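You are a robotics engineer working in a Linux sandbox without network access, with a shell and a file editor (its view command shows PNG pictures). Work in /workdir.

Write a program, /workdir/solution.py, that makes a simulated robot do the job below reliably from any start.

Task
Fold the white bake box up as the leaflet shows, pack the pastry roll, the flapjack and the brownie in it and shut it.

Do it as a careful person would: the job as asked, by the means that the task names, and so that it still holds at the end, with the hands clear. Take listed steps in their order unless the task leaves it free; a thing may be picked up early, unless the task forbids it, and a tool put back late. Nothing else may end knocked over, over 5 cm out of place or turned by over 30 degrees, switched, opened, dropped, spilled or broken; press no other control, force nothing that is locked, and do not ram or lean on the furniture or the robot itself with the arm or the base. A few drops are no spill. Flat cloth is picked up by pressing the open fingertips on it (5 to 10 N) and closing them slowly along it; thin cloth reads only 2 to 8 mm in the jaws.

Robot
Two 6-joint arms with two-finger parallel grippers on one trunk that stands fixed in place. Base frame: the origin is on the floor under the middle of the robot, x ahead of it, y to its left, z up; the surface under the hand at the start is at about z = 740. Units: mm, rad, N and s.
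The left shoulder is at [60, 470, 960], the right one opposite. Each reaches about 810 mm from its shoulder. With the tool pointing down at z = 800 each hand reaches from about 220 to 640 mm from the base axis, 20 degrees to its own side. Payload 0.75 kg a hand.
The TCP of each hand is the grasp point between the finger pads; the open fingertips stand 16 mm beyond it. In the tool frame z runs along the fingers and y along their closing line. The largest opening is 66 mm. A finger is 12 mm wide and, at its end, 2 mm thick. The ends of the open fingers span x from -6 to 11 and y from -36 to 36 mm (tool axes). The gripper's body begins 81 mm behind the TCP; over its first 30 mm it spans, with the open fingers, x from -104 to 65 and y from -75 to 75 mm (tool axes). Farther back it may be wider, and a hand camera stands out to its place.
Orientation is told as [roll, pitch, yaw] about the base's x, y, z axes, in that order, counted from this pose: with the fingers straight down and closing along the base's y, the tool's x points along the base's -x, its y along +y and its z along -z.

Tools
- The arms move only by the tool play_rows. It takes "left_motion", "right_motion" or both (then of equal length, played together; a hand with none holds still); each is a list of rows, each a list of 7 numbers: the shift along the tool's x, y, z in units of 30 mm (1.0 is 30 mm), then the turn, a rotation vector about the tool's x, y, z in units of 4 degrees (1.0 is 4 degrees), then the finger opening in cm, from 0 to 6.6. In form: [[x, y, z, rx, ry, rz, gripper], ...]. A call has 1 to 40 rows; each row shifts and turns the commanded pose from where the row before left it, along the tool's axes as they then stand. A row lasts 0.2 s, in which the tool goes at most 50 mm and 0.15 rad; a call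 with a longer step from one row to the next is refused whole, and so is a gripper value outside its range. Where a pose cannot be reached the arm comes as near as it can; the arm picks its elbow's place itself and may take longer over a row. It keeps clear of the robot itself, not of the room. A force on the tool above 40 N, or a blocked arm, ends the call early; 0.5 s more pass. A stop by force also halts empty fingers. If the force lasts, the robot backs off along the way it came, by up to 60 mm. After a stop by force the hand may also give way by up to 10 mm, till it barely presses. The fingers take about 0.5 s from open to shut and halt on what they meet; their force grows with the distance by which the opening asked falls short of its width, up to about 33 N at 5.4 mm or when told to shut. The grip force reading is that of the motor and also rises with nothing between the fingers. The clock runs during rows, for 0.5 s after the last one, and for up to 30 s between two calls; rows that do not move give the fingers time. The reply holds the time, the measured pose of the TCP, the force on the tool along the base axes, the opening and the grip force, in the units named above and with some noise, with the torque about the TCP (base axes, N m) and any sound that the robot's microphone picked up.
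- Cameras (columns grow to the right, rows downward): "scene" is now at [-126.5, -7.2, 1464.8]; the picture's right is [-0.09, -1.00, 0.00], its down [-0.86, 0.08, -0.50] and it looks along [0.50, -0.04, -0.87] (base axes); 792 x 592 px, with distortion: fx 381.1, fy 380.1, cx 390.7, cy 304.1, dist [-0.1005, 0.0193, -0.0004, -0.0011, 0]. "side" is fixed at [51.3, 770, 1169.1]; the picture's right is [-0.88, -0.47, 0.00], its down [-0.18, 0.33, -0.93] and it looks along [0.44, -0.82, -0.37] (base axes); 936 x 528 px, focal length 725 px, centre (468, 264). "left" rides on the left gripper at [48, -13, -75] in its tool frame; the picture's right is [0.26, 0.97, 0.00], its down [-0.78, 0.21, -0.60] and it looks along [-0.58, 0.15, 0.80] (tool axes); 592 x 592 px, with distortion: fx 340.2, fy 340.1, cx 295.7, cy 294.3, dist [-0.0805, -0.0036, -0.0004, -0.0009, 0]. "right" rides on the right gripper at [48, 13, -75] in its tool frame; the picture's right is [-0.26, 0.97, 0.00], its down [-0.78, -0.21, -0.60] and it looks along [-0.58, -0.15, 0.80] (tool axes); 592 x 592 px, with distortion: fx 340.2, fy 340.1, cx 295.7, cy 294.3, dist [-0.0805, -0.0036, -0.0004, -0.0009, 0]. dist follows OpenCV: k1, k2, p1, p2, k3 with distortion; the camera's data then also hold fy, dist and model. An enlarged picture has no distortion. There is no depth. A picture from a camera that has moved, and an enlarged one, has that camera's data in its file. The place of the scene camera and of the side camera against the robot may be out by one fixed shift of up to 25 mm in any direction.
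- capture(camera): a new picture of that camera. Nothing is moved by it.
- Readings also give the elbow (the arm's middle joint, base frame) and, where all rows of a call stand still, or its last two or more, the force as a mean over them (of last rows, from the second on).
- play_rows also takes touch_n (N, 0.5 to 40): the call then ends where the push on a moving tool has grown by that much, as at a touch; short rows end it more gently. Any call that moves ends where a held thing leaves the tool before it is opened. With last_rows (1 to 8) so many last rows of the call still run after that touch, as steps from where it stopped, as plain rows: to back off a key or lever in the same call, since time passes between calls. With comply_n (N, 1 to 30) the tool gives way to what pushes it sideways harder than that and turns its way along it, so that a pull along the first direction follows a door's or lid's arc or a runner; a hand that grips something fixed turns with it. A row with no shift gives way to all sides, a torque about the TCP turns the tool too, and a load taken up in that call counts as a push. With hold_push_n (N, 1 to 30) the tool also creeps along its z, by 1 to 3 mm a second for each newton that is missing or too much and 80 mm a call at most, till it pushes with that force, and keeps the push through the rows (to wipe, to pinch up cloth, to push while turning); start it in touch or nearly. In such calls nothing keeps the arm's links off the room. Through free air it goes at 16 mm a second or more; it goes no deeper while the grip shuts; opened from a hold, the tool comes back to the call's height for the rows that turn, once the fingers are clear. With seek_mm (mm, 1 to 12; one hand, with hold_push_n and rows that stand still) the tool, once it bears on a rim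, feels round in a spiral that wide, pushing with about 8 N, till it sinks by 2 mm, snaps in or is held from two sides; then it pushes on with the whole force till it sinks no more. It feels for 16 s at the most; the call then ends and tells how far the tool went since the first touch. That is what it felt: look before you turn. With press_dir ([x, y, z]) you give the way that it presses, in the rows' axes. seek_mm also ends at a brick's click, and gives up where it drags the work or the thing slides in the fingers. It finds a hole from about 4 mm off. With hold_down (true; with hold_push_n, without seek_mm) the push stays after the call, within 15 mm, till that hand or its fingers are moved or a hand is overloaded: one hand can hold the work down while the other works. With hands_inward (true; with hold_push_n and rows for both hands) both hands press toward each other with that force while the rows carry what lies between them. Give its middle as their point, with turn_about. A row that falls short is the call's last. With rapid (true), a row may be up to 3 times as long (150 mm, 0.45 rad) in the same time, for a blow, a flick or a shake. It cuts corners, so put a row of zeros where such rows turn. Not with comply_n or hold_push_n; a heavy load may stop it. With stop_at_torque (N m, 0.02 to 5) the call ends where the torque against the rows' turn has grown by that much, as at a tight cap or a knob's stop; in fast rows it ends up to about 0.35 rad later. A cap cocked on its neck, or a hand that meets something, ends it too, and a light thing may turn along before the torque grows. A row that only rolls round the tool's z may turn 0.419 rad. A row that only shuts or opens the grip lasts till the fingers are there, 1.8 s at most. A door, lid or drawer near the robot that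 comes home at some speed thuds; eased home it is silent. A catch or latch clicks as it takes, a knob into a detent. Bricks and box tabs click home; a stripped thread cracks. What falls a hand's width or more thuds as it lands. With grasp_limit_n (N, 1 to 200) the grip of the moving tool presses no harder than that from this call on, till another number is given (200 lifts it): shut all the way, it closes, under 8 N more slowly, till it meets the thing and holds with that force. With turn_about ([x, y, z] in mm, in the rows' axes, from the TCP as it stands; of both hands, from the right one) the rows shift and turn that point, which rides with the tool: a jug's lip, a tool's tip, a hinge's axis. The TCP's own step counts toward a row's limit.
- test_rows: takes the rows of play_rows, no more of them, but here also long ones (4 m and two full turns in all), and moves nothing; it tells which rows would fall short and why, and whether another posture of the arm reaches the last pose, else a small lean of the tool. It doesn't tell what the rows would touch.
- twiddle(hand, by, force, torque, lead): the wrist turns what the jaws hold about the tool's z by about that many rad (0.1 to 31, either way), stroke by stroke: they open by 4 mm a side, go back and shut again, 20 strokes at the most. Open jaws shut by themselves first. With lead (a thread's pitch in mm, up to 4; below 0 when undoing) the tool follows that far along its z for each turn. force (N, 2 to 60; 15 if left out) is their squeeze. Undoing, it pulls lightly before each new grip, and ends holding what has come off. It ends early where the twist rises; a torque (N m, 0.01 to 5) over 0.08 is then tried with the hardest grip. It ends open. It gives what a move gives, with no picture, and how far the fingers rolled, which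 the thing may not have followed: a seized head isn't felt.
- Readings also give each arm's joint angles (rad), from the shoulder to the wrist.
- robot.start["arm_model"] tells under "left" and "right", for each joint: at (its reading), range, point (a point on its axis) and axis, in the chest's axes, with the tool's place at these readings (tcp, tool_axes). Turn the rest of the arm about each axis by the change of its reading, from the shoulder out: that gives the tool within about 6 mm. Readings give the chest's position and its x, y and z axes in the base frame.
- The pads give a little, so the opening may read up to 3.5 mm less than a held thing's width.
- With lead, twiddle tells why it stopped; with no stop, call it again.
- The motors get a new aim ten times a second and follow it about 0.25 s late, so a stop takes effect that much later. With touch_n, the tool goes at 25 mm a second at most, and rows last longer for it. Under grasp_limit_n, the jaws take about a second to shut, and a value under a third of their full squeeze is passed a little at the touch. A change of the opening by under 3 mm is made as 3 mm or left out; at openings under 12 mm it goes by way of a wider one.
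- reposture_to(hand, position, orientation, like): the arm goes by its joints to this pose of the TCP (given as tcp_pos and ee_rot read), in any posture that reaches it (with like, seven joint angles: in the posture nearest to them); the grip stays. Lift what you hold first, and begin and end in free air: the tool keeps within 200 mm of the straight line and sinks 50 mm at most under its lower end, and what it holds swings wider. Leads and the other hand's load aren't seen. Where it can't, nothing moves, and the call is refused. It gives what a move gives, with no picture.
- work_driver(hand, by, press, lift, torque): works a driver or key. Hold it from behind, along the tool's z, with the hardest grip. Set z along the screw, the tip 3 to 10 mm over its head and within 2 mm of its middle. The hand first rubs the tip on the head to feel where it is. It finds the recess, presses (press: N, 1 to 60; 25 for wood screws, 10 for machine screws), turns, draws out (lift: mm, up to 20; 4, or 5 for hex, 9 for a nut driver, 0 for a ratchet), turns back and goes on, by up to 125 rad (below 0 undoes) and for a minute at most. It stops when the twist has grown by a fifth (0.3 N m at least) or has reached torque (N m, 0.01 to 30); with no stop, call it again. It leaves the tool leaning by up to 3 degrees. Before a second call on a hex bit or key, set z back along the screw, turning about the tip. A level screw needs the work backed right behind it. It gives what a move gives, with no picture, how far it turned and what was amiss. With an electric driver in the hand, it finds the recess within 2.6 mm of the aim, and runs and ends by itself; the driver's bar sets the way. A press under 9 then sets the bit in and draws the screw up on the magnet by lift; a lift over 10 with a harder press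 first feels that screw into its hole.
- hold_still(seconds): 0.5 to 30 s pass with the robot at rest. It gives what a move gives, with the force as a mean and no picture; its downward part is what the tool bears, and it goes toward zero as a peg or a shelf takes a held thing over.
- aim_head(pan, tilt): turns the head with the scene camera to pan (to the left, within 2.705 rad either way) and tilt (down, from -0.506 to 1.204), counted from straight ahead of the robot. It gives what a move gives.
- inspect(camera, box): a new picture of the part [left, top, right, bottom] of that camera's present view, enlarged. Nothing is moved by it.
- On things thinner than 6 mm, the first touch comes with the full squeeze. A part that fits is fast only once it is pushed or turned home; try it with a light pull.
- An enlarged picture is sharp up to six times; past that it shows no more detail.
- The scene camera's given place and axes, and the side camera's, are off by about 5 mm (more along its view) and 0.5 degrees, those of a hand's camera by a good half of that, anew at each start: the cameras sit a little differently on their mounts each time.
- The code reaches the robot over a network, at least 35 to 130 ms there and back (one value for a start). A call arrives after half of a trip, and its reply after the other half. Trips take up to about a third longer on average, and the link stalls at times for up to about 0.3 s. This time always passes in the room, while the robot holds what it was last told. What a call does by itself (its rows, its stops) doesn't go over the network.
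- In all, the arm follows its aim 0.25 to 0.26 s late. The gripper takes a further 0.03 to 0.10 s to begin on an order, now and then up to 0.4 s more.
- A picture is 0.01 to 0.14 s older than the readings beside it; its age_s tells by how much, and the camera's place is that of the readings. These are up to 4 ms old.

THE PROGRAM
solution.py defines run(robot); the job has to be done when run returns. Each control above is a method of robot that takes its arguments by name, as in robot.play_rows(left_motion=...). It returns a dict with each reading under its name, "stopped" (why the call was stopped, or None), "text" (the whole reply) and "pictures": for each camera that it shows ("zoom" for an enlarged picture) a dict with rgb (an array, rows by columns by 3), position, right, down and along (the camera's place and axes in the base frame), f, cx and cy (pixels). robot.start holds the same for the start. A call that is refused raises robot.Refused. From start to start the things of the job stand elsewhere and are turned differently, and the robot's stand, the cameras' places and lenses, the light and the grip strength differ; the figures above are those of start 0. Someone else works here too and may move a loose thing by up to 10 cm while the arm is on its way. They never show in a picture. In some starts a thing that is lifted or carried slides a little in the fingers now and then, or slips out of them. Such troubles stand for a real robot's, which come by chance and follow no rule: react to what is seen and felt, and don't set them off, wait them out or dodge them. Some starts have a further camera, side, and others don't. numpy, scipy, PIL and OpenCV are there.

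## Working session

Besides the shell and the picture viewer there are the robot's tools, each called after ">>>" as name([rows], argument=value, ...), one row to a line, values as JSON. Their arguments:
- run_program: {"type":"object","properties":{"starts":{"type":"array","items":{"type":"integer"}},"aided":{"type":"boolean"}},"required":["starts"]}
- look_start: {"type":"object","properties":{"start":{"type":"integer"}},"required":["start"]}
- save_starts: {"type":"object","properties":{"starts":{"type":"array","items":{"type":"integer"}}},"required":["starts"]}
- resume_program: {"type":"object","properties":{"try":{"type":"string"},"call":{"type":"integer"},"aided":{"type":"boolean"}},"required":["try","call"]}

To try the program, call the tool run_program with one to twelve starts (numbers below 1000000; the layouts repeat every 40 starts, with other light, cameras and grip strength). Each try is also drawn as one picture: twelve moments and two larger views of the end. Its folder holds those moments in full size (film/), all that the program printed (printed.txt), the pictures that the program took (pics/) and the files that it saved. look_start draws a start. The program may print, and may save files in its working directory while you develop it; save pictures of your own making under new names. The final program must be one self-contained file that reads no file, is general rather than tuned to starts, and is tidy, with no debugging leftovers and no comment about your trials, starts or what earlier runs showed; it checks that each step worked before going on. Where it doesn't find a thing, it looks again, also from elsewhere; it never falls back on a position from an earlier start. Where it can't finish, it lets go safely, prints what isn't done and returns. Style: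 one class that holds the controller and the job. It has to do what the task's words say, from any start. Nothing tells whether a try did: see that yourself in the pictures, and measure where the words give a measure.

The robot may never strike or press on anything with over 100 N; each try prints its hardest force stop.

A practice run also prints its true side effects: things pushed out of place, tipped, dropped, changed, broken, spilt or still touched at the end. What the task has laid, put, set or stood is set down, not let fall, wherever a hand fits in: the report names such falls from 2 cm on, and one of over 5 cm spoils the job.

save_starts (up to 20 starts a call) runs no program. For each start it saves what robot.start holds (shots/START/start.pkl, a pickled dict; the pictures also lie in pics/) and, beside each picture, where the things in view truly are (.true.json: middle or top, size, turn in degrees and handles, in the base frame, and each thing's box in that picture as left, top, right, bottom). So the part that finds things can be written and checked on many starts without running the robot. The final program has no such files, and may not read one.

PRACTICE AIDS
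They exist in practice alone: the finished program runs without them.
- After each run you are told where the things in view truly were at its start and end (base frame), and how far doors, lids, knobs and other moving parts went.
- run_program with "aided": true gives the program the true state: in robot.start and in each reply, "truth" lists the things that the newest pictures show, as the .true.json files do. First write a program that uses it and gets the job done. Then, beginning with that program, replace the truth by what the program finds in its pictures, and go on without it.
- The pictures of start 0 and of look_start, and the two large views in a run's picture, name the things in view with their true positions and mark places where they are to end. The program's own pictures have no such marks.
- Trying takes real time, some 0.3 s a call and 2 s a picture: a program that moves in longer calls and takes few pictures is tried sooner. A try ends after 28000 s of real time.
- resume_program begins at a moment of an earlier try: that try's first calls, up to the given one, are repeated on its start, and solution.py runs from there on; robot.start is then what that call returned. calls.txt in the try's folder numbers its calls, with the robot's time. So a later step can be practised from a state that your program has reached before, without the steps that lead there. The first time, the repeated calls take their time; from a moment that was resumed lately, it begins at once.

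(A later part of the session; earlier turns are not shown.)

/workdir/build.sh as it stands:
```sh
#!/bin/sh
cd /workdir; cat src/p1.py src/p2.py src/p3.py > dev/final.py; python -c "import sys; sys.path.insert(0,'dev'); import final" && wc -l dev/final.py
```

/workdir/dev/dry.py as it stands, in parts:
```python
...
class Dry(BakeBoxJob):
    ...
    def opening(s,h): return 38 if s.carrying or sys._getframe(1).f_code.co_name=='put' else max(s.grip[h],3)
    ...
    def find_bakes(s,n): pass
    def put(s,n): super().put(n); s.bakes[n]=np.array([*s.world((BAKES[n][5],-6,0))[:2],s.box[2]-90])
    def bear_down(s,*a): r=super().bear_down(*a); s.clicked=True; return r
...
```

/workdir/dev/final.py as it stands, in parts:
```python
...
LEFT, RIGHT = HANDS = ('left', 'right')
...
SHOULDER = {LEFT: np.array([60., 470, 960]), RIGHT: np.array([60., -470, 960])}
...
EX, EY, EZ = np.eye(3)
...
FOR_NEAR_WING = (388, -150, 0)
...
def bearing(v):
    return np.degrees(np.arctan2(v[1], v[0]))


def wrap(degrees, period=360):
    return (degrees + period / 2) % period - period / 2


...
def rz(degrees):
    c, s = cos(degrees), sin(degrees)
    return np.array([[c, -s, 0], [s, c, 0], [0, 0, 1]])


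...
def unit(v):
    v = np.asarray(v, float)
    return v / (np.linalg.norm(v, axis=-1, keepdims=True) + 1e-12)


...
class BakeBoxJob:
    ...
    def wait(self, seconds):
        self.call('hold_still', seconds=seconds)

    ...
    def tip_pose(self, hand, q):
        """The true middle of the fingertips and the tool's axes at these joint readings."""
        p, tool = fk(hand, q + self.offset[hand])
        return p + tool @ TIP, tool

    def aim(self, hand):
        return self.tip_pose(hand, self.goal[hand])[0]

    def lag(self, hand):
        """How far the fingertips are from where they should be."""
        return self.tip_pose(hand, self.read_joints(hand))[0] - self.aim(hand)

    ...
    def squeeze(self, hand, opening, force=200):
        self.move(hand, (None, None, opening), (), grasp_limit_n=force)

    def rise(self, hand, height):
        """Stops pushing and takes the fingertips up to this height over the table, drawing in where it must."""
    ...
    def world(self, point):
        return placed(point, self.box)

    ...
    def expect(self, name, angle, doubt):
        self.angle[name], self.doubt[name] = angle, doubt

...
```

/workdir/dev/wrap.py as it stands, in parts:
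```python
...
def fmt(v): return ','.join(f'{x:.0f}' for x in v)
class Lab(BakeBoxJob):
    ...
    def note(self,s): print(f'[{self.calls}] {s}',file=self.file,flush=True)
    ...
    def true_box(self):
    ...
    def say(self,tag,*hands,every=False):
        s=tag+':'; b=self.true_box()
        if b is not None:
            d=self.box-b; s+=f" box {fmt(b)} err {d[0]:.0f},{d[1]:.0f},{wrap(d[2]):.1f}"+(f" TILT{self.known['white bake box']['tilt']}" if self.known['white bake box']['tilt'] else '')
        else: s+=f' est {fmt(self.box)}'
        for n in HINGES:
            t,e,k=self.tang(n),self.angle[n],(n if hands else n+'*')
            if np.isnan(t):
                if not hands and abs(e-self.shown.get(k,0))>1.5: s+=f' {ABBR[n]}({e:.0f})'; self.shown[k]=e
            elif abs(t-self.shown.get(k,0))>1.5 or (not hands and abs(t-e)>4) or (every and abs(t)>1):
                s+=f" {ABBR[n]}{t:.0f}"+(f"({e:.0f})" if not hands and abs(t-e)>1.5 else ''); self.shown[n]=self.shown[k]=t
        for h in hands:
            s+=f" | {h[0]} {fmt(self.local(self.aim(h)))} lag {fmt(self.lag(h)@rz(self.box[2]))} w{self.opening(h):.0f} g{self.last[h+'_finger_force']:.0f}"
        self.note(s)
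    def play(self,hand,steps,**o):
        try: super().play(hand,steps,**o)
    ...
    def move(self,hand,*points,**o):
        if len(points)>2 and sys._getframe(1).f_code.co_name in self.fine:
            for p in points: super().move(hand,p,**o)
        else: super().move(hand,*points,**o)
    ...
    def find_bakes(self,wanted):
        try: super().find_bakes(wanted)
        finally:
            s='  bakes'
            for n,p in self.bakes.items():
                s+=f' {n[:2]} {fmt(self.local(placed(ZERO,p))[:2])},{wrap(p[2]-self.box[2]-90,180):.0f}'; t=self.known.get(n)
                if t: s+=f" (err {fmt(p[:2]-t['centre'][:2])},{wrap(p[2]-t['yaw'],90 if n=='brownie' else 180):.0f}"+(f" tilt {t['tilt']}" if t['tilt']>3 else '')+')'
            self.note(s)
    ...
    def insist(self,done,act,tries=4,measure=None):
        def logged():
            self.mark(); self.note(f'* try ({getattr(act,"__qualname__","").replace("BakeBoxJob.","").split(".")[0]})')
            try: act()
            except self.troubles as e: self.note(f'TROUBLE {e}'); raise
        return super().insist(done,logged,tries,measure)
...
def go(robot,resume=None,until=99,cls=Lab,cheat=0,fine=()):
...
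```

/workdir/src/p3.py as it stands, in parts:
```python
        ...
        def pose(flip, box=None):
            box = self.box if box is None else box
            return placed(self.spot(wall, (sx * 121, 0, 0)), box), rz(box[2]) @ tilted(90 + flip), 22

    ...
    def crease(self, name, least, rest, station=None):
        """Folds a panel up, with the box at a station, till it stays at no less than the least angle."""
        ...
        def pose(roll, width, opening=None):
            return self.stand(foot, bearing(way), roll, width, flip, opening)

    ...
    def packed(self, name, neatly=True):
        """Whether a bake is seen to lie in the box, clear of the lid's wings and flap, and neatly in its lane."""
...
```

```bash
cd /workdir && python - <<'E'
import sys; sys.path.insert(0,'dev'); from sub import sub
sub('p1',"""# Name: length, width, height, squareness, colour (log red/green and red/blue against the card's), lane in the box.
BAKES = {
    'pastry roll': (100, 40, 28, 4, (0.24, 0.75), -40),
    'flapjack': (85, 38, 22, 14, (0.28, 0.93), 40),
    'brownie': (52, 48, 24, 14, (0.37, 0.61), 0),
}""","""# Name: length, width, height, squareness, colour (log red/green and red/blue against the card's), place in the box.
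BAKES = {
    'pastry roll': (100, 40, 28, 4, (0.24, 0.75), (-40, -5, 0)),
    'flapjack': (85, 38, 22, 14, (0.28, 0.93), (40, -5, 0)),
    'brownie': (52, 48, 24, 14, (0.37, 0.61), (2, -13, 0)),
}""")
sub('p3',"""        self.move(LEFT, (tip + 30 * EZ,), (tip,), speed=40)
        self.squeeze(LEFT, 0, 5)
        width = self.opening(LEFT)
        if width < 15:
            self.squeeze(LEFT, 60)
            return self.find_bakes(name)
        self.carrying = True
        self.move(LEFT, (tip + 40 * EZ,), speed=50)
        tip, tool = pose((*self.world((BAKES[name][5], -6, 0))[:2], self.box[2] - 90))
        self.rise(LEFT, 82)
""","""        self.move(LEFT, (tip + 30 * EZ,), (tip,), speed=40)
        if tilt:
            self.squeeze(LEFT, BAKES[name][1] + 7, 5)
            self.move(LEFT, (tip - abs(tilt) / 5 * EZ,))
        self.squeeze(LEFT, 0, 5)
        if self.opening(LEFT) < 15:
            self.squeeze(LEFT, 60)
        elif abs(tilt) > 12 and name != 'pastry roll':
            self.swivel(bearing(pose(self.bakes[name] + (0, 0, turn))[1][:, 2]))
        else:
            self.set_down(*pose((*self.world(BAKES[name][5])[:2], self.box[2] - 90)))

    def swivel(self, heading):
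        \"\"\"Turns a far bake, which a tilted hand cannot lift safely, to point away from the shoulder, and lets go.\"\"\"
        tip, tool = self.tip_pose(LEFT, self.goal[LEFT])
        away = unit((tip - SHOULDER[LEFT]) * (1, 1, 0))
        tip, tool = tip - 20 * away, rz(np.clip(wrap(bearing(away) - heading), -35, 35)) @ tool
        self.move(LEFT, (tip, tool), speed=25, spin=0.3)
        self.squeeze(LEFT, self.opening(LEFT) + 9)
        self.move(LEFT, (tip + 15 * EZ, None, 60), (tip + 60 * EZ,), speed=50)

    def set_down(self, tip, tool):
        \"\"\"Carries the held bake to this pose and lets go so narrowly that its neighbours stay clear of the walls.\"\"\"
        self.carrying = True
        self.move(LEFT, (self.aim(LEFT) + 40 * EZ,), speed=50)
        self.rise(LEFT, 82)
""")
sub('p3',"""        self.squeeze(LEFT, self.opening(LEFT) + 9)
        self.move(LEFT, (tip + 75 * EZ,), speed=50)
""","""        width = self.opening(LEFT)
        self.squeeze(LEFT, width + 6)
        self.move(LEFT, (tip + 5 * EZ,), (tip + 15 * EZ, None, width + 10), (tip + 75 * EZ,), speed=50)
""")
sub('p3',"""        tip, tool, _ = self.pose((0, -10, 12), -90, 30, 90)""","""        tip, tool, _ = self.pose((2, -16, 12), -90, 34, 90)""")
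sub('p3',"for opening in range(4, 57, 4)], grasp_limit_n=6)","for opening in range(5, 54, 4)], grasp_limit_n=6)")
sub('p3',"lane, askew = BAKES[name][5], abs(","lane, askew = BAKES[name][5][0], abs(")
sub('p3',"self.insist(lambda: self.packed(name), act, 6)","self.insist(lambda: self.packed(name), act, 8)")
sub('p3',"self.crease('right wing', 88, 94, FOR_NEAR_WING)","self.crease('right wing', 88, 92, FOR_NEAR_WING)")
sub('p3',"""        self.move(RIGHT, (tip, None, None, -1 * EZ), speed=20)
        self.wait(10)
        self.expect('lid', 92, 8)
""","""        self.expect('lid', self.angle['lid'] + 5, 10)
        for height in (18, 12, 6):
            self.move(RIGHT, (tip + height * EZ,), speed=20)
            if self.lag(RIGHT)[2] > 4:
                raise RuntimeError('the lid does not give way')
        self.move(RIGHT, (tip, None, None, -1 * EZ), speed=20)
        self.wait(10)
        self.expect('lid', 92, 8)
""")
E
sed -i 's/s.world((BAKES\[n\]\[5\],-6,0))/s.world(BAKES[n][5])/' dev/dry.py
python - <<'E'
s=open('/workdir/dev/wrap.py').read()
s=s.replace("""            self.note(s)
    def adjust""","""            self.note(s); b=self.true_box()
            if b is not None:
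                T={t['name']:t for t in self.last.get('truth',[])}
                self.note('  truly '+' '.join(f"{n[:2]} {fmt((np.array(T[n]['centre'][:2])-b[:2])@rz(b[2])[:2,:2])},{wrap(T[n]['yaw']-b[2]-90,180):.0f}" for n in BAKES if n in T))
    def adjust""")
open('/workdir/dev/wrap.py','w').write(s)
E
cat go.sh; ./go.sh ""; grep -n "press_lid" runs/08[25]_*/log.txt | grep -v "try\|hover\|descend" | cut -c1-190 | head -8
```

```text
#!/bin/sh
# go.sh [args of go]: dev solution
cd /workdir; ./build.sh >/dev/null || exit 1
python dev/dry.py || exit 1
printf "import sys; sys.path.insert(0,'/workdir/dev')\nfrom wrap import *\ndef run(robot):\n    go(robot$1)\n" > solution.py
dry (388, -37, 4) 636 calls
dry (444, -196, -156) 665 calls
runs/082_start59/log.txt:662:[918]     ~press_lid: box 362,-134,19 err -2,-1,-0.2 li92 fl88 | r 0,50,54 lag 1,1,0 w50 g0
runs/082_start61/log.txt:755:[1058]     ~press_lid: box 361,-133,18 err -1,-1,0.5 li93 fl87 | r 0,50,54 lag -0,1,-1 w51 g0
runs/082_start62/log.txt:676:[929]     ~press_lid: box 364,-135,20 err -1,1,0.1 li93 fl87 | r -0,50,54 lag -1,-0,-2 w50 g0
runs/082_start63/log.txt:661:[907]     ~press_lid: box 363,-139,20 err -5,-2,-1.1 li91 fl88 | r 0,50,54 lag 1,1,2 w50 g0
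runs/082_start68/log.txt:700:[963]     ~press_lid: box 360,-132,20 err -5,-4,-1.0 li92 fl88 | r -0,50,54 lag -1,-1,-2 w50 g0
runs/082_start69/log.txt:675:[938]     ~press_lid: box 363,-135,20 err -3,1,-0.3 li93 fl87 | r -0,50,54 lag 0,1,-1 w49 g0
runs/085_start42/log.txt:813:[1116]     ~press_lid: box 357,-137,19 err 4,-1,0.2 li93 fl87 | r -0,50,54 lag -1,0,-1 w50 g0
runs/085_start44/log.txt:706:[982]     ~press_lid: box 356,-135,18 err 2,-3,-0.0 li92 fl87 | r -0,50,54 lag 1,-0,-1 w50 g1
```

```bash
cd /workdir && awk '/def survey/,/def colour_view/' src/p2.py
```

```text
    def survey(self, *hinges):
        """Measures the box with both hands out of the way, searching the whole scene if need be."""
        for hand in HANDS:
            self.park(hand)
        for _ in range(3):
            if self.look(*hinges):
                return
            self.box = self.locate(self.view('scene'), np.arange(0, 360, 5))[0][:3]
        raise RuntimeError('the box is not to be made out')

    def choose(self, guesses):
        """Takes on the guess at some hinges' angles that best suits a picture of the box."""
        for hand in HANDS:
            self.park(hand)
        view = self.box_view()
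        self.doubt.update(dict.fromkeys(guesses[0], 3.))
        fits = [self.fit([view], self.state(guess), 8) for guess in guesses]
        state = max(fits, key=lambda fit: (edge_marks(fit[1][0], fit[0]) - 0.5).sum())[0]
        self.angle.update({name: state[2 + INDEX[name]] for name in guesses[0]})

    def hover(self, pose, *hinges, height=80):
        """Brings the right hand over pose() and measures the box from there."""
        for _ in range(3):
            before = pose()[0]
            self.travel(RIGHT, pose(), height)
            if not self.look(*hinges, hand=RIGHT):
                self.park(RIGHT)
                if not self.look(*hinges):
                    raise RuntimeError('the box is not to be made out')
            if np.linalg.norm(pose()[0] - before) < 30:
                return
        raise RuntimeError('the box keeps moving')

    def colour_view(self, camera, *zoom):
```

>>> run_program(starts=[103,105,108,109,80,81,82,83,84,85,86,87], aided=true)

```text
start 103: the program ran to its end; ended at 2127 s after 906 calls; force stops 1, the hardest at 40 N; side effects: none; picture: runs/090_start103/film.png
truly, at the start (base frame, mm): white bake box middle [437.0, -331.0, 741.0], turned 146.0 degrees; pastry roll middle [341.0, 65.0, 758.0], turned 132.0 degrees; white bake box inside top [436.0, -332.0, 743.0], turned 146.0 degrees; flapjack middle [400.0, 111.0, 755.0], turned 123.0 degrees; brownie middle [461.0, 159.0, 756.0], turned 136.0 degrees; baking sheet middle [400.0, 111.0, 744.0], turned 128.0 degrees; white bake box right side middle [339.0, -266.0, 741.0], turned to 0.0 degrees (shut 90.0, open 0.0); white bake box right front ear middle [395.0, -183.0, 741.0], turned to -0.0 degrees (shut 90.0, open 0.0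); white bake box front wall middle [492.0, -248.0, 741.0], turned to -0.0 degrees (shut 90.0, open 0.0); white bake box right back ear middle [284.0, -348.0, 741.0], turned to 0.0 degrees (shut 90.0, open 0.0); white bake box wall top middle [508.0, -224.0, 741.0], turned to -0.0 degrees (shut 90.0, open 0.0); white bake box inner wall middle [524.0, -200.0, 741.0], turned to -0.0 degrees (shut 90.0, open 0.0); white bake box back wall middle [381.0, -414.0, 741.0], turned to -0.0 degrees (shut 90.0, open 0.0); white bake box right lid wing middle [238.0, -436.0, 741.0], turned to 0.0 degrees (shut 90.0, open 0.0); white bake box left side middle [534.0, -396.0, 741.0], turned to 0.0 degrees (shut 90.0, open 0.0); white bake box left front ear middle [590.0, -313.0, 741.0], turned to -0.0 degrees (shut 90.0, open 0.0)
truly, at the end (base frame, mm): white bake box middle [364.0, -135.0, 741.0], turned -160.0 degrees; pastry roll middle [310.0, -156.0, 757.0], turned 112.0 degrees; white bake box inside top [365.0, -136.0, 743.0], turned -160.0 degrees; flapjack middle [417.0, -122.0, 754.0], turned 110.0 degrees; brownie middle [370.0, -147.0, 755.0], turned 109.0 degrees; orange t-shirt middle [584.0, 404.0, 775.0], its own corners (two of the hem, then the upper outer ends) [[644.0, 429.0, 741.0], [593.0, 381.0, 741.0], [478.0, 415.0, 741.0], [559.0, 443.0, 741.0]], the middle of its top edge [568.0, 425.0, 817.0], 17% lying open; white bake box right back ear middle [328.0, -223.0, 767.0], turned to 89.5 degrees (shut 90.0, open 0.0); white bake box back wall middle [389.0, -205.0, 767.0], turned to 87.6 degrees (shut 90.0, open 0.0); white bake box right lid wing middle [285.0, -167.0, 772.0], turned to 93.3 degrees (shut 90.0, open 0.0); white bake box right side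 middle [278.0, -165.0, 767.0], turned to 89.4 degrees (shut 90.0, open 0.0)
truly, parts that move: white bake box right side turns from 90 (shut) to 0 (open) degrees: 0 at the start, 0 to 140.6 on the way, 89.4 at the end; white bake box right front ear turns from 90 (shut) to 0 (open) degrees: -0 at the start, -9.1 to 142.6 on the way, 89.6 at the end; white bake box front wall turns from 90 (shut) to 0 (open) degrees: -0 at the start, -1.3 to 94.6 on the way, 89.6 at the end; white bake box right back ear turns from 90 (shut) to 0 (open) degrees: 0 at the start, -9.3 to 152.2 on the way, 89.5 at the end; white bake box wall top turns from 90 (shut) to 0 (open) degrees: -0 at the start, -0.4 to 80.3 on the way, 77.8 at the end; white bake box inner wall turns from 90 (shut) to 0 (open) degrees: -0 at the start, -1.3 to 122.4 on the way, 101.2 at the end; white bake box back wall turns from 90 (shut) to 0 (open) degrees: -0 at the start, -0.8 to 90.5 on the way, 87.6 at the end; white bake box right lid wing turns from 90 (shut) to 0 (open) degrees: 0 at the start, 0 to 158 on the way, 93.3 at the end
[473] pressing no harder, as stopped in row 1 (right hand): the force on the tool passed its limit at 40 N (the readings are from after the stop); the commanded pose is now the measured one
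ended at step 19 call 906 time 2127.2

start 105: the program ran to its end; ended at 2200 s after 1022 calls; force stops 0; side effects: none; picture: runs/090_start105/film.png
truly, at the start (base frame, mm): white bake box middle [492.0, -260.0, 741.0], turned -153.0 degrees; pastry roll middle [656.0, 133.0, 758.0], turned -103.0 degrees; white bake box inside top [493.0, -262.0, 743.0], turned -153.0 degrees; flapjack middle [584.0, 154.0, 755.0], turned -112.0 degrees; brownie middle [509.0, 176.0, 756.0], turned -99.0 degrees; white bake box right front ear middle [343.0, -223.0, 741.0], turned to -0.0 degrees (shut 90.0, open 0.0); white bake box front wall middle [447.0, -171.0, 741.0], turned to -0.0 degrees (shut 90.0, open 0.0); white bake box right side middle [387.0, -313.0, 741.0], turned to 0.0 degrees (shut 90.0, open 0.0); white bake box wall top middle [434.0, -145.0, 741.0], turned to -0.0 degrees (shut 90.0, open 0.0); white bake box inner wall middle [422.0, -120.0, 741.0], turned to -0.0 degrees (shut 90.0, open 0.0); white bake box right back ear middle [432.0, -402.0, 741.0], turned to 0.0 degrees (shut 90.0, open 0.0); white bake box left front ear middle [552.0, -118.0, 741.0], turned to -0.0 degrees (shut 90.0, open 0.0); white bake box back wall middle [537.0, -349.0, 741.0], turned to -0.0 degrees (shut 90.0, open 0.0); white bake box left side middle [597.0, -208.0, 741.0], turned to 0.0 degrees (shut 90.0, open 0.0); white bake box left back ear middle [641.0, -297.0, 741.0], turned to 0.0 degrees (shut 90.0, open 0.0); white bake box right lid wing middle [486.0, -484.0, 741.0], turned to 0.0 degrees (shut 90.0, open 0.0)
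truly, at the end (base frame, mm): white bake box middle [360.0, -136.0, 741.0], turned -162.0 degrees; pastry roll middle [324.0, -154.0, 757.0], turned -73.0 degrees; white bake box inside top [360.0, -138.0, 743.0], turned -162.0 degrees; flapjack middle [584.0, 130.0, 755.0], turned -79.0 degrees; brownie middle [504.0, 175.0, 756.0], turned -98.0 degrees; white bake box lid flap middle [430.0, -357.0, 866.0], turned to 58.6 degrees (shut 90.0, open 0.0); white bake box right lid wing middle [328.0, -321.0, 825.0], turned to 91.9 degrees (shut 90.0, open 0.0); white bake box lid middle [413.0, -302.0, 807.0], turned to -0.0 degrees (shut 90.0, open 0.0); orange t-shirt middle [634.0, 454.0, 775.0], its own corners (two of the hem, then the upper outer ends) [[694.0, 479.0, 741.0], [643.0, 432.0, 741.0], [528.0, 465.0, 741.0], [609.0, 493.0, 741.0]], the middle of its top edge [618.0, 475.0, 817.0], 17% lying open; white bake box left lid wing middle [493.0, -268.0, 825.0], turned to 89.8 degrees (shut 90.0, open 0.0); white bake box right back ear middle [321.0, -223.0, 767.0], turned to 89.7 degrees (shut 90.0, open 0.0); white bake box back wall middle [389.0, -227.0, 756.0], turned to 33.3 degrees (shut 90.0, open 0.0); white bake box right side middle [272.0, -164.0, 767.0], turned to 89.2 degrees (shut 90.0, open 0.0); white bake box left back ear middle [442.0, -185.0, 767.0], turned to 89.0 degrees (shut 90.0, open 0.0)
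truly, parts that move: white bake box right front ear turns from 90 (shut) to 0 (open) degrees: -0 at the start, -6.4 to 144.5 on the way, 89.6 at the end; white bake box front wall turns from 90 (shut) to 0 (open) degrees: -0 at the start, -0.7 to 98.8 on the way, 89.4 at the end; white bake box right side turns from 90 (shut) to 0 (open) degrees: 0 at the start, 0 to 139 on the way, 89.2 at the end; white bake box wall top turns from 90 (shut) to 0 (open) degrees: -0 at the start, -0.5 to 97.9 on the way, 89.6 at the end; white bake box inner wall turns from 90 (shut) to 0 (open) degrees: -0 at the start, -0 to 107.5 on the way, 89.6 at the end; white bake box right back ear turns from 90 (shut) to 0 (open) degrees: 0 at the start, -6.5 to 152.6 on the way, 89.7 at the end; white bake box left front ear turns from 90 (shut) to 0 (open) degrees: -0 at the start, -4.5 to 139.7 on the way, 89.6 at the end; white bake box back wall turns from 90 (shut) to 0 (open) degrees: -0 at the start, -0.9 to 73.2 on the way, 33.3 at the end
[851] trying again, as stopped in row 4 (left hand): the held thing left the tool; the commanded pose is now the measured one
[877] trying again, as stopped in row 4 (left hand): the held thing left the tool; the commanded pose is now the measured one
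[903] trying again, as stopped in row 4 (left hand): the held thing left the tool; the commanded pose is now the measured one
[926] trying again, as stopped in row 4 (left hand): the held thing left the tool; the commanded pose is now the measured one
[952] trying again, as stopped in row 4 (left hand): the held thing left the tool; the commanded pose is now the measured one
[976] trying again, as stopped in row 4 (left hand): the held thing left the tool; the commanded pose is now the measured one
[1018] stopped, as 8 tries did not do it; not done: pack the flapjack, pack the brownie, shut the lid
ended at step 16 call 1022 time 2199.9

start 108: the program ran to its end; ended at 2211 s after 946 calls; force stops 0; side effects: none; picture: runs/090_start108/film.png
truly, at the start (base frame, mm): white bake box middle [402.0, -119.0, 741.0], turned -179.0 degrees; pastry roll middle [359.0, 366.0, 758.0], turned 64.0 degrees; white bake box inside top [402.0, -121.0, 743.0], turned -179.0 degrees; flapjack middle [424.0, 329.0, 755.0], turned 55.0 degrees; brownie middle [492.0, 290.0, 756.0], turned 68.0 degrees; white bake box front wall middle [400.0, -19.0, 741.0], turned to -0.0 degrees (shut 90.0, open 0.0); white bake box right front ear middle [283.0, -21.0, 741.0], turned to -0.0 degrees (shut 90.0, open 0.0); white bake box wall top middle [400.0, 10.0, 741.0], turned to -0.0 degrees (shut 90.0, open 0.0); white bake box inner wall middle [399.0, 38.0, 741.0], turned to -0.0 degrees (shut 90.0, open 0.0); white bake box right side middle [285.0, -121.0, 741.0], turned to 0.0 degrees (shut 90.0, open 0.0); baking sheet middle [424.0, 329.0, 744.0], turned 60.0 degrees; white bake box left front ear middle [517.0, -17.0, 741.0], turned to -0.0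 degrees (shut 90.0, open 0.0); white bake box back wall middle [403.0, -219.0, 741.0], turned to -0.0 degrees (shut 90.0, open 0.0); white bake box left side middle [519.0, -117.0, 741.0], turned to 0.0 degrees (shut 90.0, open 0.0); white bake box right back ear middle [286.0, -220.0, 741.0], turned to 0.0 degrees (shut 90.0, open 0.0); white bake box left back ear middle [520.0, -216.0, 741.0], turned to 0.0 degrees (shut 90.0, open 0.0)
truly, at the end (base frame, mm): white bake box middle [361.0, -134.0, 741.0], turned -160.0 degrees; pastry roll middle [309.0, -154.0, 757.0], turned -70.0 degrees; white bake box inside top [361.0, -136.0, 743.0], turned -160.0 degrees; flapjack middle [415.0, -115.0, 754.0], turned -69.0 degrees; brownie middle [367.0, -143.0, 755.0], turned 20.0 degrees; baking sheet middle [424.0, 329.0, 744.0], turned 60.0 degrees; orange t-shirt middle [534.0, 604.0, 775.0], its own corners (two of the hem, then the upper outer ends) [[593.0, 629.0, 741.0], [543.0, 581.0, 741.0], [428.0, 615.0, 741.0], [509.0, 643.0, 741.0]], the middle of its top edge [518.0, 625.0, 817.0], 17% lying open; lens cloth middle [487.0, -726.0, 756.0], its own corners [[459.0, -651.0, 741.0], [468.0, -732.0, 741.0], [552.0, -842.0, 741.0], [429.0, -752.0, 741.0]], 24% lying open; white bake box right back ear middle [325.0, -223.0, 767.0], turned to 89.4 degrees (shut 90.0, open 0.0); white bake box back wall middle [386.0, -205.0, 767.0], turned to 87.5 degrees (shut 90.0, open 0.0); white bake box right lid wing middle [281.0, -167.0, 773.0], turned to 93.1 degrees (shut 90.0, open 0.0); white bake box right side middle [274.0, -166.0, 767.0], turned to 89.2 degrees (shut 90.0, open 0.0)
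truly, parts that move: white bake box front wall turns from 90 (shut) to 0 (open) degrees: -0 at the start, -1.8 to 94.6 on the way, 89.4 at the end; white bake box right front ear turns from 90 (shut) to 0 (open) degrees: -0 at the start, -8.9 to 141.9 on the way, 89.6 at the end; white bake box wall top turns from 90 (shut) to 0 (open) degrees: -0 at the start, -0.4 to 97.6 on the way, 89.4 at the end; white bake box inner wall turns from 90 (shut) to 0 (open) degrees: -0 at the start, -1.3 to 109 on the way, 89.8 at the end; white bake box right side turns from 90 (shut) to 0 (open) degrees: 0 at the start, 0 to 140.5 on the way, 89.2 at the end; white bake box left front ear turns from 90 (shut) to 0 (open) degrees: -0 at the start, -10.7 to 135.1 on the way, 89.6 at the end; white bake box back wall turns from 90 (shut) to 0 (open) degrees: -0 at the start, -0.6 to 90.5 on the way, 87.5 at the end; white bake box left side turns from 90 (shut) to 0 (open) degrees: 0 at the start, 0 to 141.4 on the way, 89.2 at the end
ended at step 19 call 946 time 2211.0

start 109: the program ran to its end; ended at 2070 s after 889 calls; force stops 0; side effects: none; picture: runs/090_start109/film.png
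truly, at the start (base frame, mm): white bake box middle [396.0, -161.0, 741.0], turned 157.0 degrees; pastry roll middle [497.0, 113.0, 758.0], turned -112.0 degrees; white bake box inside top [395.0, -163.0, 743.0], turned 157.0 degrees; flapjack middle [430.0, 145.0, 755.0], turned -121.0 degrees; brownie middle [360.0, 179.0, 756.0], turned -108.0 degrees; baking sheet middle [430.0, 145.0, 744.0], turned -116.0 degrees; white bake box right side middle [288.0, -116.0, 741.0], turned to 0.0 degrees (shut 90.0, open 0.0); white bake box right back ear middle [250.0, -208.0, 741.0], turned to 0.0 degrees (shut 90.0, open 0.0); white bake box right front ear middle [326.0, -24.0, 741.0], turned to -0.0 degrees (shut 90.0, open 0.0); white bake box inner wall middle [456.0, -16.0, 741.0], turned to -0.0 degrees (shut 90.0, open 0.0); white bake box back wall middle [357.0, -253.0, 741.0], turned to -0.0 degrees (shut 90.0, open 0.0); white bake box front wall middle [434.0, -69.0, 741.0], turned to -0.0 degrees (shut 90.0, open 0.0); white bake box wall top middle [445.0, -42.0, 741.0], turned to -0.0 degrees (shut 90.0, open 0.0); white bake box right lid wing middle [222.0, -303.0, 741.0], turned to 0.0 degrees (shut 90.0, open 0.0); white bake box lid middle [321.0, -341.0, 741.0], turned to 0.0 degrees (shut 90.0, open 0.0); white bake box left side middle [504.0, -206.0, 741.0], turned to 0.0 degrees (shut 90.0, open 0.0)
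truly, at the end (base frame, mm): white bake box middle [365.0, -135.0, 741.0], turned -161.0 degrees; pastry roll middle [308.0, -156.0, 757.0], turned -70.0 degrees; white bake box inside top [366.0, -137.0, 743.0], turned -161.0 degrees; flapjack middle [418.0, -117.0, 754.0], turned -69.0 degrees; brownie middle [370.0, -151.0, 755.0], turned -161.0 degrees; orange t-shirt middle [534.0, 454.0, 775.0], its own corners (two of the hem, then the upper outer ends) [[594.0, 479.0, 741.0], [543.0, 431.0, 741.0], [428.0, 465.0, 741.0], [509.0, 493.0, 741.0]], the middle of its top edge [518.0, 475.0, 817.0], 17% lying open; white bake box right back ear middle [329.0, -223.0, 767.0], turned to 89.5 degrees (shut 90.0, open 0.0); white bake box back wall middle [390.0, -206.0, 767.0], turned to 87.6 degrees (shut 90.0, open 0.0); lens cloth middle [487.0, -876.0, 756.0], its own corners [[459.0, -801.0, 741.0], [468.0, -882.0, 741.0], [552.0, -992.0, 741.0], [429.0, -902.0, 741.0]], 24% lying open; baking sheet middle [430.0, 145.0, 744.0], turned -116.0 degrees; white bake box right lid wing middle [286.0, -168.0, 771.0], turned to 93.4 degrees (shut 90.0, open 0.0); white bake box right side middle [279.0, -166.0, 767.0], turned to 89.5 degrees (shut 90.0, open 0.0)
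truly, parts that move: white bake box right side turns from 90 (shut) to 0 (open) degrees: 0 at the start, 0 to 140.2 on the way, 89.5 at the end; white bake box right back ear turns from 90 (shut) to 0 (open) degrees: 0 at the start, -8.4 to 152.7 on the way, 89.5 at the end; white bake box right front ear turns from 90 (shut) to 0 (open) degrees: -0 at the start, -8.2 to 141.2 on the way, 89.6 at the end; white bake box inner wall turns from 90 (shut) to 0 (open) degrees: -0 at the start, -0 to 109.5 on the way, 90.4 at the end; white bake box back wall turns from 90 (shut) to 0 (open) degrees: -0 at the start, -0.9 to 90.5 on the way, 87.6 at the end; white bake box front wall turns from 90 (shut) to 0 (open) degrees: -0 at the start, -0.2 to 94.4 on the way, 89.4 at the end; white bake box wall top turns from 90 (shut) to 0 (open) degrees: -0 at the start, -0.5 to 97.2 on the way, 88.8 at the end; white bake box right lid wing turns from 90 (shut) to 0 (open) degrees: 0 at the start, 0 to 158.5 on the way, 93.4 at the end
ended at step 19 call 889 time 2069.6

start 80: the program ran to its end; ended at 2132 s after 905 calls; force stops 0; side effects: none; picture: runs/090_start80/film.png
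truly, at the start (base frame, mm): white bake box middle [388.0, -37.0, 741.0], turned -176.0 degrees; pastry roll middle [545.0, 222.0, 758.0], turned -106.0 degrees; white bake box inside top [389.0, -39.0, 743.0], turned -176.0 degrees; flapjack middle [474.0, 248.0, 755.0], turned -115.0 degrees; brownie middle [401.0, 275.0, 756.0], turned -102.0 degrees; white bake box right side middle [272.0, -46.0, 741.0], turned to 0.0 degrees (shut 90.0, open 0.0); white bake box front wall middle [381.0, 62.0, 741.0], turned to -0.0 degrees (shut 90.0, open 0.0); baking sheet middle [474.0, 248.0, 744.0], turned -110.0 degrees; white bake box back wall middle [396.0, -137.0, 741.0], turned to -0.0 degrees (shut 90.0, open 0.0); white bake box right front ear middle [264.0, 54.0, 741.0], turned to -0.0 degrees (shut 90.0, open 0.0); white bake box wall top middle [379.0, 91.0, 741.0], turned to -0.0 degrees (shut 90.0, open 0.0); white bake box right back ear middle [279.0, -145.0, 741.0], turned to 0.0 degrees (shut 90.0, open 0.0); white bake box inner wall middle [377.0, 120.0, 741.0], turned to -0.0 degrees (shut 90.0, open 0.0); white bake box left side middle [505.0, -28.0, 741.0], turned to 0.0 degrees (shut 90.0, open 0.0); white bake box left front ear middle [498.0, 71.0, 741.0], turned to -0.0 degrees (shut 90.0, open 0.0); white bake box left back ear middle [513.0, -127.0, 741.0], turned to 0.0 degrees (shut 90.0, open 0.0)
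truly, at the end (base frame, mm): white bake box middle [366.0, -134.0, 741.0], turned -161.0 degrees; pastry roll middle [312.0, -160.0, 757.0], turned -64.0 degrees; white bake box inside top [366.0, -136.0, 743.0], turned -161.0 degrees; flapjack middle [421.0, -120.0, 754.0], turned -73.0 degrees; brownie middle [370.0, -143.0, 755.0], turned -162.0 degrees; orange t-shirt middle [534.0, 554.0, 775.0], its own corners (two of the hem, then the upper outer ends) [[594.0, 578.0, 741.0], [543.0, 531.0, 741.0], [428.0, 565.0, 741.0], [510.0, 593.0, 741.0]], the middle of its top edge [518.0, 575.0, 817.0], 17% lying open; lens cloth middle [487.0, -776.0, 756.0], its own corners [[459.0, -702.0, 741.0], [467.0, -783.0, 741.0], [551.0, -892.0, 741.0], [429.0, -802.0, 741.0]], 24% lying open; baking sheet middle [474.0, 248.0, 744.0], turned -110.0 degrees; white bake box right back ear middle [329.0, -222.0, 767.0], turned to 89.5 degrees (shut 90.0, open 0.0); white bake box back wall middle [390.0, -205.0, 767.0], turned to 87.6 degrees (shut 90.0, open 0.0); white bake box right lid wing middle [285.0, -166.0, 772.0], turned to 90.7 degrees (shut 90.0, open 0.0); white bake box right side middle [279.0, -164.0, 767.0], turned to 89.4 degrees (shut 90.0, open 0.0)
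truly, parts that move: white bake box right side turns from 90 (shut) to 0 (open) degrees: 0 at the start, 0 to 141.4 on the way, 89.4 at the end; white bake box front wall turns from 90 (shut) to 0 (open) degrees: -0 at the start, -2 to 94.3 on the way, 89.4 at the end; white bake box back wall turns from 90 (shut) to 0 (open) degrees: -0 at the start, -1 to 90.5 on the way, 87.6 at the end; white bake box right front ear turns from 90 (shut) to 0 (open) degrees: -0 at the start, -10.8 to 139.7 on the way, 89.6 at the end; white bake box wall top turns from 90 (shut) to 0 (open) degrees: -0 at the start, -0.3 to 89.3 on the way, 87.4 at the end; white bake box right back ear turns from 90 (shut) to 0 (open) degrees: 0 at the start, -11 to 152.1 on the way, 89.5 at the end; white bake box inner wall turns from 90 (shut) to 0 (open) degrees: -0 at the start, -0 to 110.9 on the way, 91.8 at the end; white bake box left side turns from 90 (shut) to 0 (open) degrees: 0 at the start, 0 to 143 on the way, 89.4 at the end
ended at step 19 call 905 time 2132.0

start 81: the program ran to its end; ended at 2161 s after 930 calls; force stops 0; side effects: none; picture: runs/090_start81/film.png
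truly, at the start (base frame, mm): white bake box middle [410.0, -187.0, 741.0], turned -177.0 degrees; pastry roll middle [395.0, 247.0, 758.0], turned 52.0 degrees; white bake box inside top [410.0, -189.0, 743.0], turned -177.0 degrees; flapjack middle [451.0, 197.0, 755.0], turned 43.0 degrees; brownie middle [509.0, 145.0, 756.0], turned 56.0 degrees; white bake box right front ear middle [288.0, -94.0, 741.0], turned to -0.0 degrees (shut 90.0, open 0.0); white bake box right side middle [293.0, -194.0, 741.0], turned to 0.0 degrees (shut 90.0, open 0.0); baking sheet middle [451.0, 197.0, 744.0], turned 48.0 degrees; white bake box front wall middle [404.0, -87.0, 741.0], turned to -0.0 degrees (shut 90.0, open 0.0); white bake box wall top middle [403.0, -59.0, 741.0], turned to -0.0 degrees (shut 90.0, open 0.0); white bake box inner wall middle [401.0, -30.0, 741.0], turned to -0.0 degrees (shut 90.0, open 0.0); white bake box right back ear middle [299.0, -293.0, 741.0], turned to 0.0 degrees (shut 90.0, open 0.0); white bake box back wall middle [416.0, -287.0, 741.0], turned to -0.0 degrees (shut 90.0, open 0.0); white bake box left front ear middle [521.0, -80.0, 741.0], turned to -0.0 degrees (shut 90.0, open 0.0); white bake box left side middle [527.0, -180.0, 741.0], turned to 0.0 degrees (shut 90.0, open 0.0); white bake box left back ear middle [533.0, -279.0, 741.0], turned to 0.0 degrees (shut 90.0, open 0.0)
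truly, at the end (base frame, mm): white bake box middle [361.0, -134.0, 741.0], turned -162.0 degrees; pastry roll middle [309.0, -162.0, 757.0], turned -65.0 degrees; white bake box inside top [361.0, -135.0, 743.0], turned -162.0 degrees; flapjack middle [417.0, -124.0, 754.0], turned -76.0 degrees; brownie middle [366.0, -147.0, 755.0], turned 18.0 degrees; orange t-shirt middle [534.0, 504.0, 775.0], its own corners (two of the hem, then the upper outer ends) [[594.0, 528.0, 741.0], [543.0, 481.0, 741.0], [428.0, 515.0, 741.0], [510.0, 543.0, 741.0]], the middle of its top edge [518.0, 525.0, 817.0], 17% lying open; lens cloth middle [487.0, -826.0, 756.0], its own corners [[459.0, -752.0, 741.0], [467.0, -833.0, 741.0], [551.0, -942.0, 741.0], [429.0, -852.0, 741.0]], 24% lying open; white bake box right back ear middle [323.0, -221.0, 767.0], turned to 89.4 degrees (shut 90.0, open 0.0); baking sheet middle [451.0, 197.0, 744.0], turned 48.0 degrees; white bake box back wall middle [384.0, -205.0, 767.0], turned to 87.5 degrees (shut 90.0, open 0.0); white bake box right lid wing middle [280.0, -164.0, 773.0], turned to 91.5 degrees (shut 90.0, open 0.0); white bake box right side middle [274.0, -162.0, 767.0], turned to 89.3 degrees (shut 90.0, open 0.0)
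truly, parts that move: white bake box right front ear turns from 90 (shut) to 0 (open) degrees: -0 at the start, -10.3 to 140.5 on the way, 89.6 at the end; white bake box right side turns from 90 (shut) to 0 (open) degrees: 0 at the start, 0 to 141.1 on the way, 89.3 at the end; white bake box front wall turns from 90 (shut) to 0 (open) degrees: -0 at the start, -2 to 92.1 on the way, 89.4 at the end; white bake box wall top turns from 90 (shut) to 0 (open) degrees: -0 at the start, -0.3 to 97 on the way, 89.4 at the end; white bake box inner wall turns from 90 (shut) to 0 (open) degrees: -0 at the start, -1.1 to 109.1 on the way, 89.8 at the end; white bake box right back ear turns from 90 (shut) to 0 (open) degrees: 0 at the start, -10.5 to 152.4 on the way, 89.4 at the end; white bake box back wall turns from 90 (shut) to 0 (open) degrees: -0 at the start, -0.8 to 90.5 on the way, 87.5 at the end; white bake box left front ear turns from 90 (shut) to 0 (open) degrees: -0 at the start, -15 to 138.6 on the way, 89.6 at the end
ended at step 19 call 930 time 2160.9

start 82: the program ran to its end; ended at 2498 s after 1134 calls; force stops 1, the hardest at 40 N; side effects: none; picture: runs/090_start82/film.png
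truly, at the start (base frame, mm): white bake box middle [417.0, -145.0, 741.0], turned -175.0 degrees; pastry roll middle [467.0, 250.0, 758.0], turned 52.0 degrees; white bake box inside top [417.0, -147.0, 743.0], turned -175.0 degrees; flapjack middle [523.0, 200.0, 755.0], turned 43.0 degrees; brownie middle [581.0, 147.0, 756.0], turned 56.0 degrees; white bake box right side middle [300.0, -155.0, 741.0], turned to 0.0 degrees (shut 90.0, open 0.0); white bake box back wall middle [426.0, -244.0, 741.0], turned to -0.0 degrees (shut 90.0, open 0.0); white bake box right back ear middle [309.0, -254.0, 741.0], turned to 0.0 degrees (shut 90.0, open 0.0); white bake box front wall middle [408.0, -45.0, 741.0], turned to -0.0 degrees (shut 90.0, open 0.0); white bake box right front ear middle [291.0, -56.0, 741.0], turned to -0.0 degrees (shut 90.0, open 0.0); white bake box left side middle [533.0, -134.0, 741.0], turned to 0.0 degrees (shut 90.0, open 0.0); white bake box wall top middle [405.0, -17.0, 741.0], turned to -0.0 degrees (shut 90.0, open 0.0); white bake box left back ear middle [542.0, -233.0, 741.0], turned to 0.0 degrees (shut 90.0, open 0.0); white bake box lid middle [434.0, -338.0, 741.0], turned to 0.0 degrees (shut 90.0, open 0.0); white bake box right lid wing middle [328.0, -351.0, 741.0], turned to 0.0 degrees (shut 90.0, open 0.0); white bake box inner wall middle [403.0, 12.0, 741.0], turned to -0.0 degrees (shut 90.0, open 0.0)
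truly, at the end (base frame, mm): white bake box middle [359.0, -138.0, 741.0], turned -161.0 degrees; pastry roll middle [305.0, -158.0, 757.0], turned -72.0 degrees; white bake box inside top [359.0, -139.0, 743.0], turned -161.0 degrees; flapjack middle [415.0, -121.0, 754.0], turned -70.0 degrees; brownie middle [366.0, -145.0, 755.0], turned 19.0 degrees; orange t-shirt middle [534.0, 504.0, 775.0], its own corners (two of the hem, then the upper outer ends) [[594.0, 528.0, 741.0], [543.0, 481.0, 741.0], [428.0, 515.0, 741.0], [510.0, 543.0, 741.0]], the middle of its top edge [518.0, 525.0, 817.0], 17% lying open; white bake box right back ear middle [322.0, -225.0, 767.0], turned to 89.7 degrees (shut 90.0, open 0.0); lens cloth middle [487.0, -826.0, 756.0], its own corners [[459.0, -752.0, 741.0], [467.0, -833.0, 741.0], [551.0, -942.0, 741.0], [429.0, -852.0, 741.0]], 24% lying open; white bake box back wall middle [383.0, -209.0, 767.0], turned to 87.5 degrees (shut 90.0, open 0.0); baking sheet middle [523.0, 200.0, 744.0], turned 48.0 degrees; white bake box right lid wing middle [277.0, -170.0, 774.0], turned to 87.8 degrees (shut 90.0, open 0.0); white bake box right side middle [272.0, -167.0, 767.0], turned to 89.2 degrees (shut 90.0, open 0.0); white bake box left back ear middle [442.0, -184.0, 767.0], turned to 89.7 degrees (shut 90.0, open 0.0)
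truly, parts that move: white bake box right side turns from 90 (shut) to 0 (open) degrees: 0 at the start, 0 to 138.7 on the way, 89.2 at the end; white bake box back wall turns from 90 (shut) to 0 (open) degrees: -0 at the start, -1 to 90.5 on the way, 87.5 at the end; white bake box right back ear turns from 90 (shut) to 0 (open) degrees: 0 at the start, -6 to 151.9 on the way, 89.7 at the end; white bake box front wall turns from 90 (shut) to 0 (open) degrees: -0 at the start, -2.4 to 93.3 on the way, 89.5 at the end; white bake box right front ear turns from 90 (shut) to 0 (open) degrees: -0 at the start, -5.9 to 141.3 on the way, 89.6 at the end; white bake box left side turns from 90 (shut) to 0 (open) degrees: 0 at the start, 0 to 141.1 on the way, 89.2 at the end; white bake box wall top turns from 90 (shut) to 0 (open) degrees: -0 at the start, -0.5 to 82.5 on the way, 79.3 at the end; white bake box left back ear turns from 90 (shut) to 0 (open) degrees: 0 at the start, -10.4 to 153.1 on the way, 89.7 at the end
[513] pressing no harder, as stopped in row 1 (right hand): the force on the tool passed its limit at 40 N (the readings are from after the stop); the commanded pose is now the measured one
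ended at step 19 call 1134 time 2494.3

start 83: the program ran to its end; ended at 2337 s after 1029 calls; force stops 1, the hardest at 40 N; side effects: none; picture: runs/090_start83/film.png
truly, at the start (base frame, mm): white bake box middle [444.0, -196.0, 741.0], turned 24.0 degrees; pastry roll middle [509.0, 335.0, 758.0], turned -6.0 degrees; white bake box inside top [443.0, -194.0, 743.0], turned 24.0 degrees; flapjack middle [496.0, 262.0, 755.0], turned -15.0 degrees; brownie middle [483.0, 185.0, 756.0], turned -2.0 degrees; baking sheet middle [496.0, 262.0, 744.0], turned -10.0 degrees; white bake box left lid wing middle [267.0, -58.0, 741.0], turned to 0.0 degrees (shut 90.0, open 0.0); white bake box lid middle [366.0, -18.0, 741.0], turned to 0.0 degrees (shut 90.0, open 0.0); white bake box left back ear middle [297.0, -152.0, 741.0], turned to 0.0 degrees (shut 90.0, open 0.0); white bake box lid flap middle [330.0, 64.0, 741.0], turned to 0.0 degrees (shut 90.0, open 0.0); white bake box back wall middle [404.0, -105.0, 741.0], turned to -0.0 degrees (shut 90.0, open 0.0); white bake box right lid wing middle [462.0, 27.0, 741.0], turned to 0.0 degrees (shut 90.0, open 0.0); white bake box left side middle [336.0, -243.0, 741.0], turned to 0.0 degrees (shut 90.0, open 0.0); white bake box right back ear middle [511.0, -58.0, 741.0], turned to 0.0 degrees (shut 90.0, open 0.0); orange t-shirt middle [584.0, 554.0, 775.0], its own corners (two of the hem, then the upper outer ends) [[643.0, 579.0, 741.0], [593.0, 531.0, 741.0], [478.0, 565.0, 741.0], [559.0, 593.0, 741.0]], the middle of its top edge [568.0, 575.0, 817.0], 17% lying open; white bake box right side middle [551.0, -149.0, 741.0], turned to 0.0 degrees (shut 90.0, open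 0.0)
truly, at the end (base frame, mm): white bake box middle [370.0, -145.0, 741.0], turned -160.0 degrees; pastry roll middle [316.0, -163.0, 757.0], turned -70.0 degrees; white bake box inside top [370.0, -147.0, 743.0], turned -160.0 degrees; flapjack middle [424.0, -130.0, 754.0], turned -71.0 degrees; brownie middle [375.0, -152.0, 755.0], turned -70.0 degrees; orange t-shirt middle [584.0, 554.0, 775.0], its own corners (two of the hem, then the upper outer ends) [[643.0, 579.0, 741.0], [593.0, 531.0, 741.0], [478.0, 565.0, 741.0], [559.0, 593.0, 741.0]], the middle of its top edge [568.0, 575.0, 817.0], 17% lying open; baking sheet middle [496.0, 262.0, 744.0], turned -10.0 degrees; lens cloth middle [537.0, -776.0, 756.0], its own corners [[509.0, -701.0, 741.0], [518.0, -782.0, 741.0], [602.0, -892.0, 741.0], [479.0, -802.0, 741.0]], 24% lying open; white bake box right back ear middle [334.0, -233.0, 767.0], turned to 89.4 degrees (shut 90.0, open 0.0); white bake box back wall middle [395.0, -216.0, 767.0], turned to 87.3 degrees (shut 90.0, open 0.0); white bake box right lid wing middle [289.0, -178.0, 776.0], turned to 88.8 degrees (shut 90.0, open 0.0); white bake box right side middle [283.0, -176.0, 767.0], turned to 89.1 degrees (shut 90.0, open 0.0); white bake box left back ear middle [454.0, -190.0, 767.0], turned to 89.4 degrees (shut 90.0, open 0.0); white bake box lid middle [372.0, -152.0, 795.0], turned to 90.2 degrees (shut 90.0, open 0.0)
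truly, parts that move: white bake box left lid wing turns from 90 (shut) to 0 (open) degrees: 0 at the start, 0 to 159.3 on the way, 90.3 at the end; white bake box lid turns from 90 (shut) to 0 (open) degrees: 0 at the start, -0.5 to 90.2 on the way, 90.2 at the end; white bake box left back ear turns from 90 (shut) to 0 (open) degrees: 0 at the start, -7.8 to 151.6 on the way, 89.4 at the end; white bake box lid flap turns from 90 (shut) to 0 (open) degrees: 0 at the start, 0 to 97.9 on the way, 89.1 at the end; white bake box back wall turns from 90 (shut) to 0 (open) degrees: -0 at the start, -0.9 to 90.5 on the way, 87.3 at the end; white bake box right lid wing turns from 90 (shut) to 0 (open) degrees: 0 at the start, 0 to 151.5 on the way, 88.8 at the end; white bake box left side turns from 90 (shut) to 0 (open) degrees: 0 at the start, 0 to 139.9 on the way, 89.1 at the end; white bake box right back ear turns from 90 (shut) to 0 (open) degrees: 0 at the start, -9.6 to 152.2 on the way, 89.4 at the end
[973] trying again, as stopped in row 11 (left hand): the force on the tool passed its limit at 40 N (the readings are from after the stop); the commanded pose is now the measured one
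ended at step 19 call 1029 time 2333.2

start 84: the program ran to its end; ended at 2170 s after 954 calls; force stops 0; side effects: none; picture: runs/090_start84/film.png
truly, at the start (base frame, mm): white bake box middle [480.0, -137.0, 741.0], turned -173.0 degrees; pastry roll middle [571.0, 193.0, 758.0], turned -68.0 degrees; white bake box inside top [480.0, -139.0, 743.0], turned -173.0 degrees; flapjack middle [499.0, 169.0, 755.0], turned -77.0 degrees; brownie middle [426.0, 145.0, 756.0], turned -64.0 degrees; white bake box right front ear middle [352.0, -52.0, 741.0], turned to -0.0 degrees (shut 90.0, open 0.0); white bake box right side middle [364.0, -151.0, 741.0], turned to 0.0 degrees (shut 90.0, open 0.0); white bake box front wall middle [468.0, -38.0, 741.0], turned to -0.0 degrees (shut 90.0, open 0.0); white bake box wall top middle [465.0, -9.0, 741.0], turned to -0.0 degrees (shut 90.0, open 0.0); white bake box right back ear middle [376.0, -249.0, 741.0], turned to 0.0 degrees (shut 90.0, open 0.0); white bake box inner wall middle [462.0, 19.0, 741.0], turned to -0.0 degrees (shut 90.0, open 0.0); white bake box back wall middle [492.0, -236.0, 741.0], turned to -0.0 degrees (shut 90.0, open 0.0); baking sheet middle [499.0, 169.0, 744.0], turned -72.0 degrees; white bake box right lid wing middle [398.0, -346.0, 741.0], turned to 0.0 degrees (shut 90.0, open 0.0); white bake box left front ear middle [585.0, -24.0, 741.0], turned to -0.0 degrees (shut 90.0, open 0.0); white bake box left side middle [597.0, -123.0, 741.0], turned to 0.0 degrees (shut 90.0, open 0.0)
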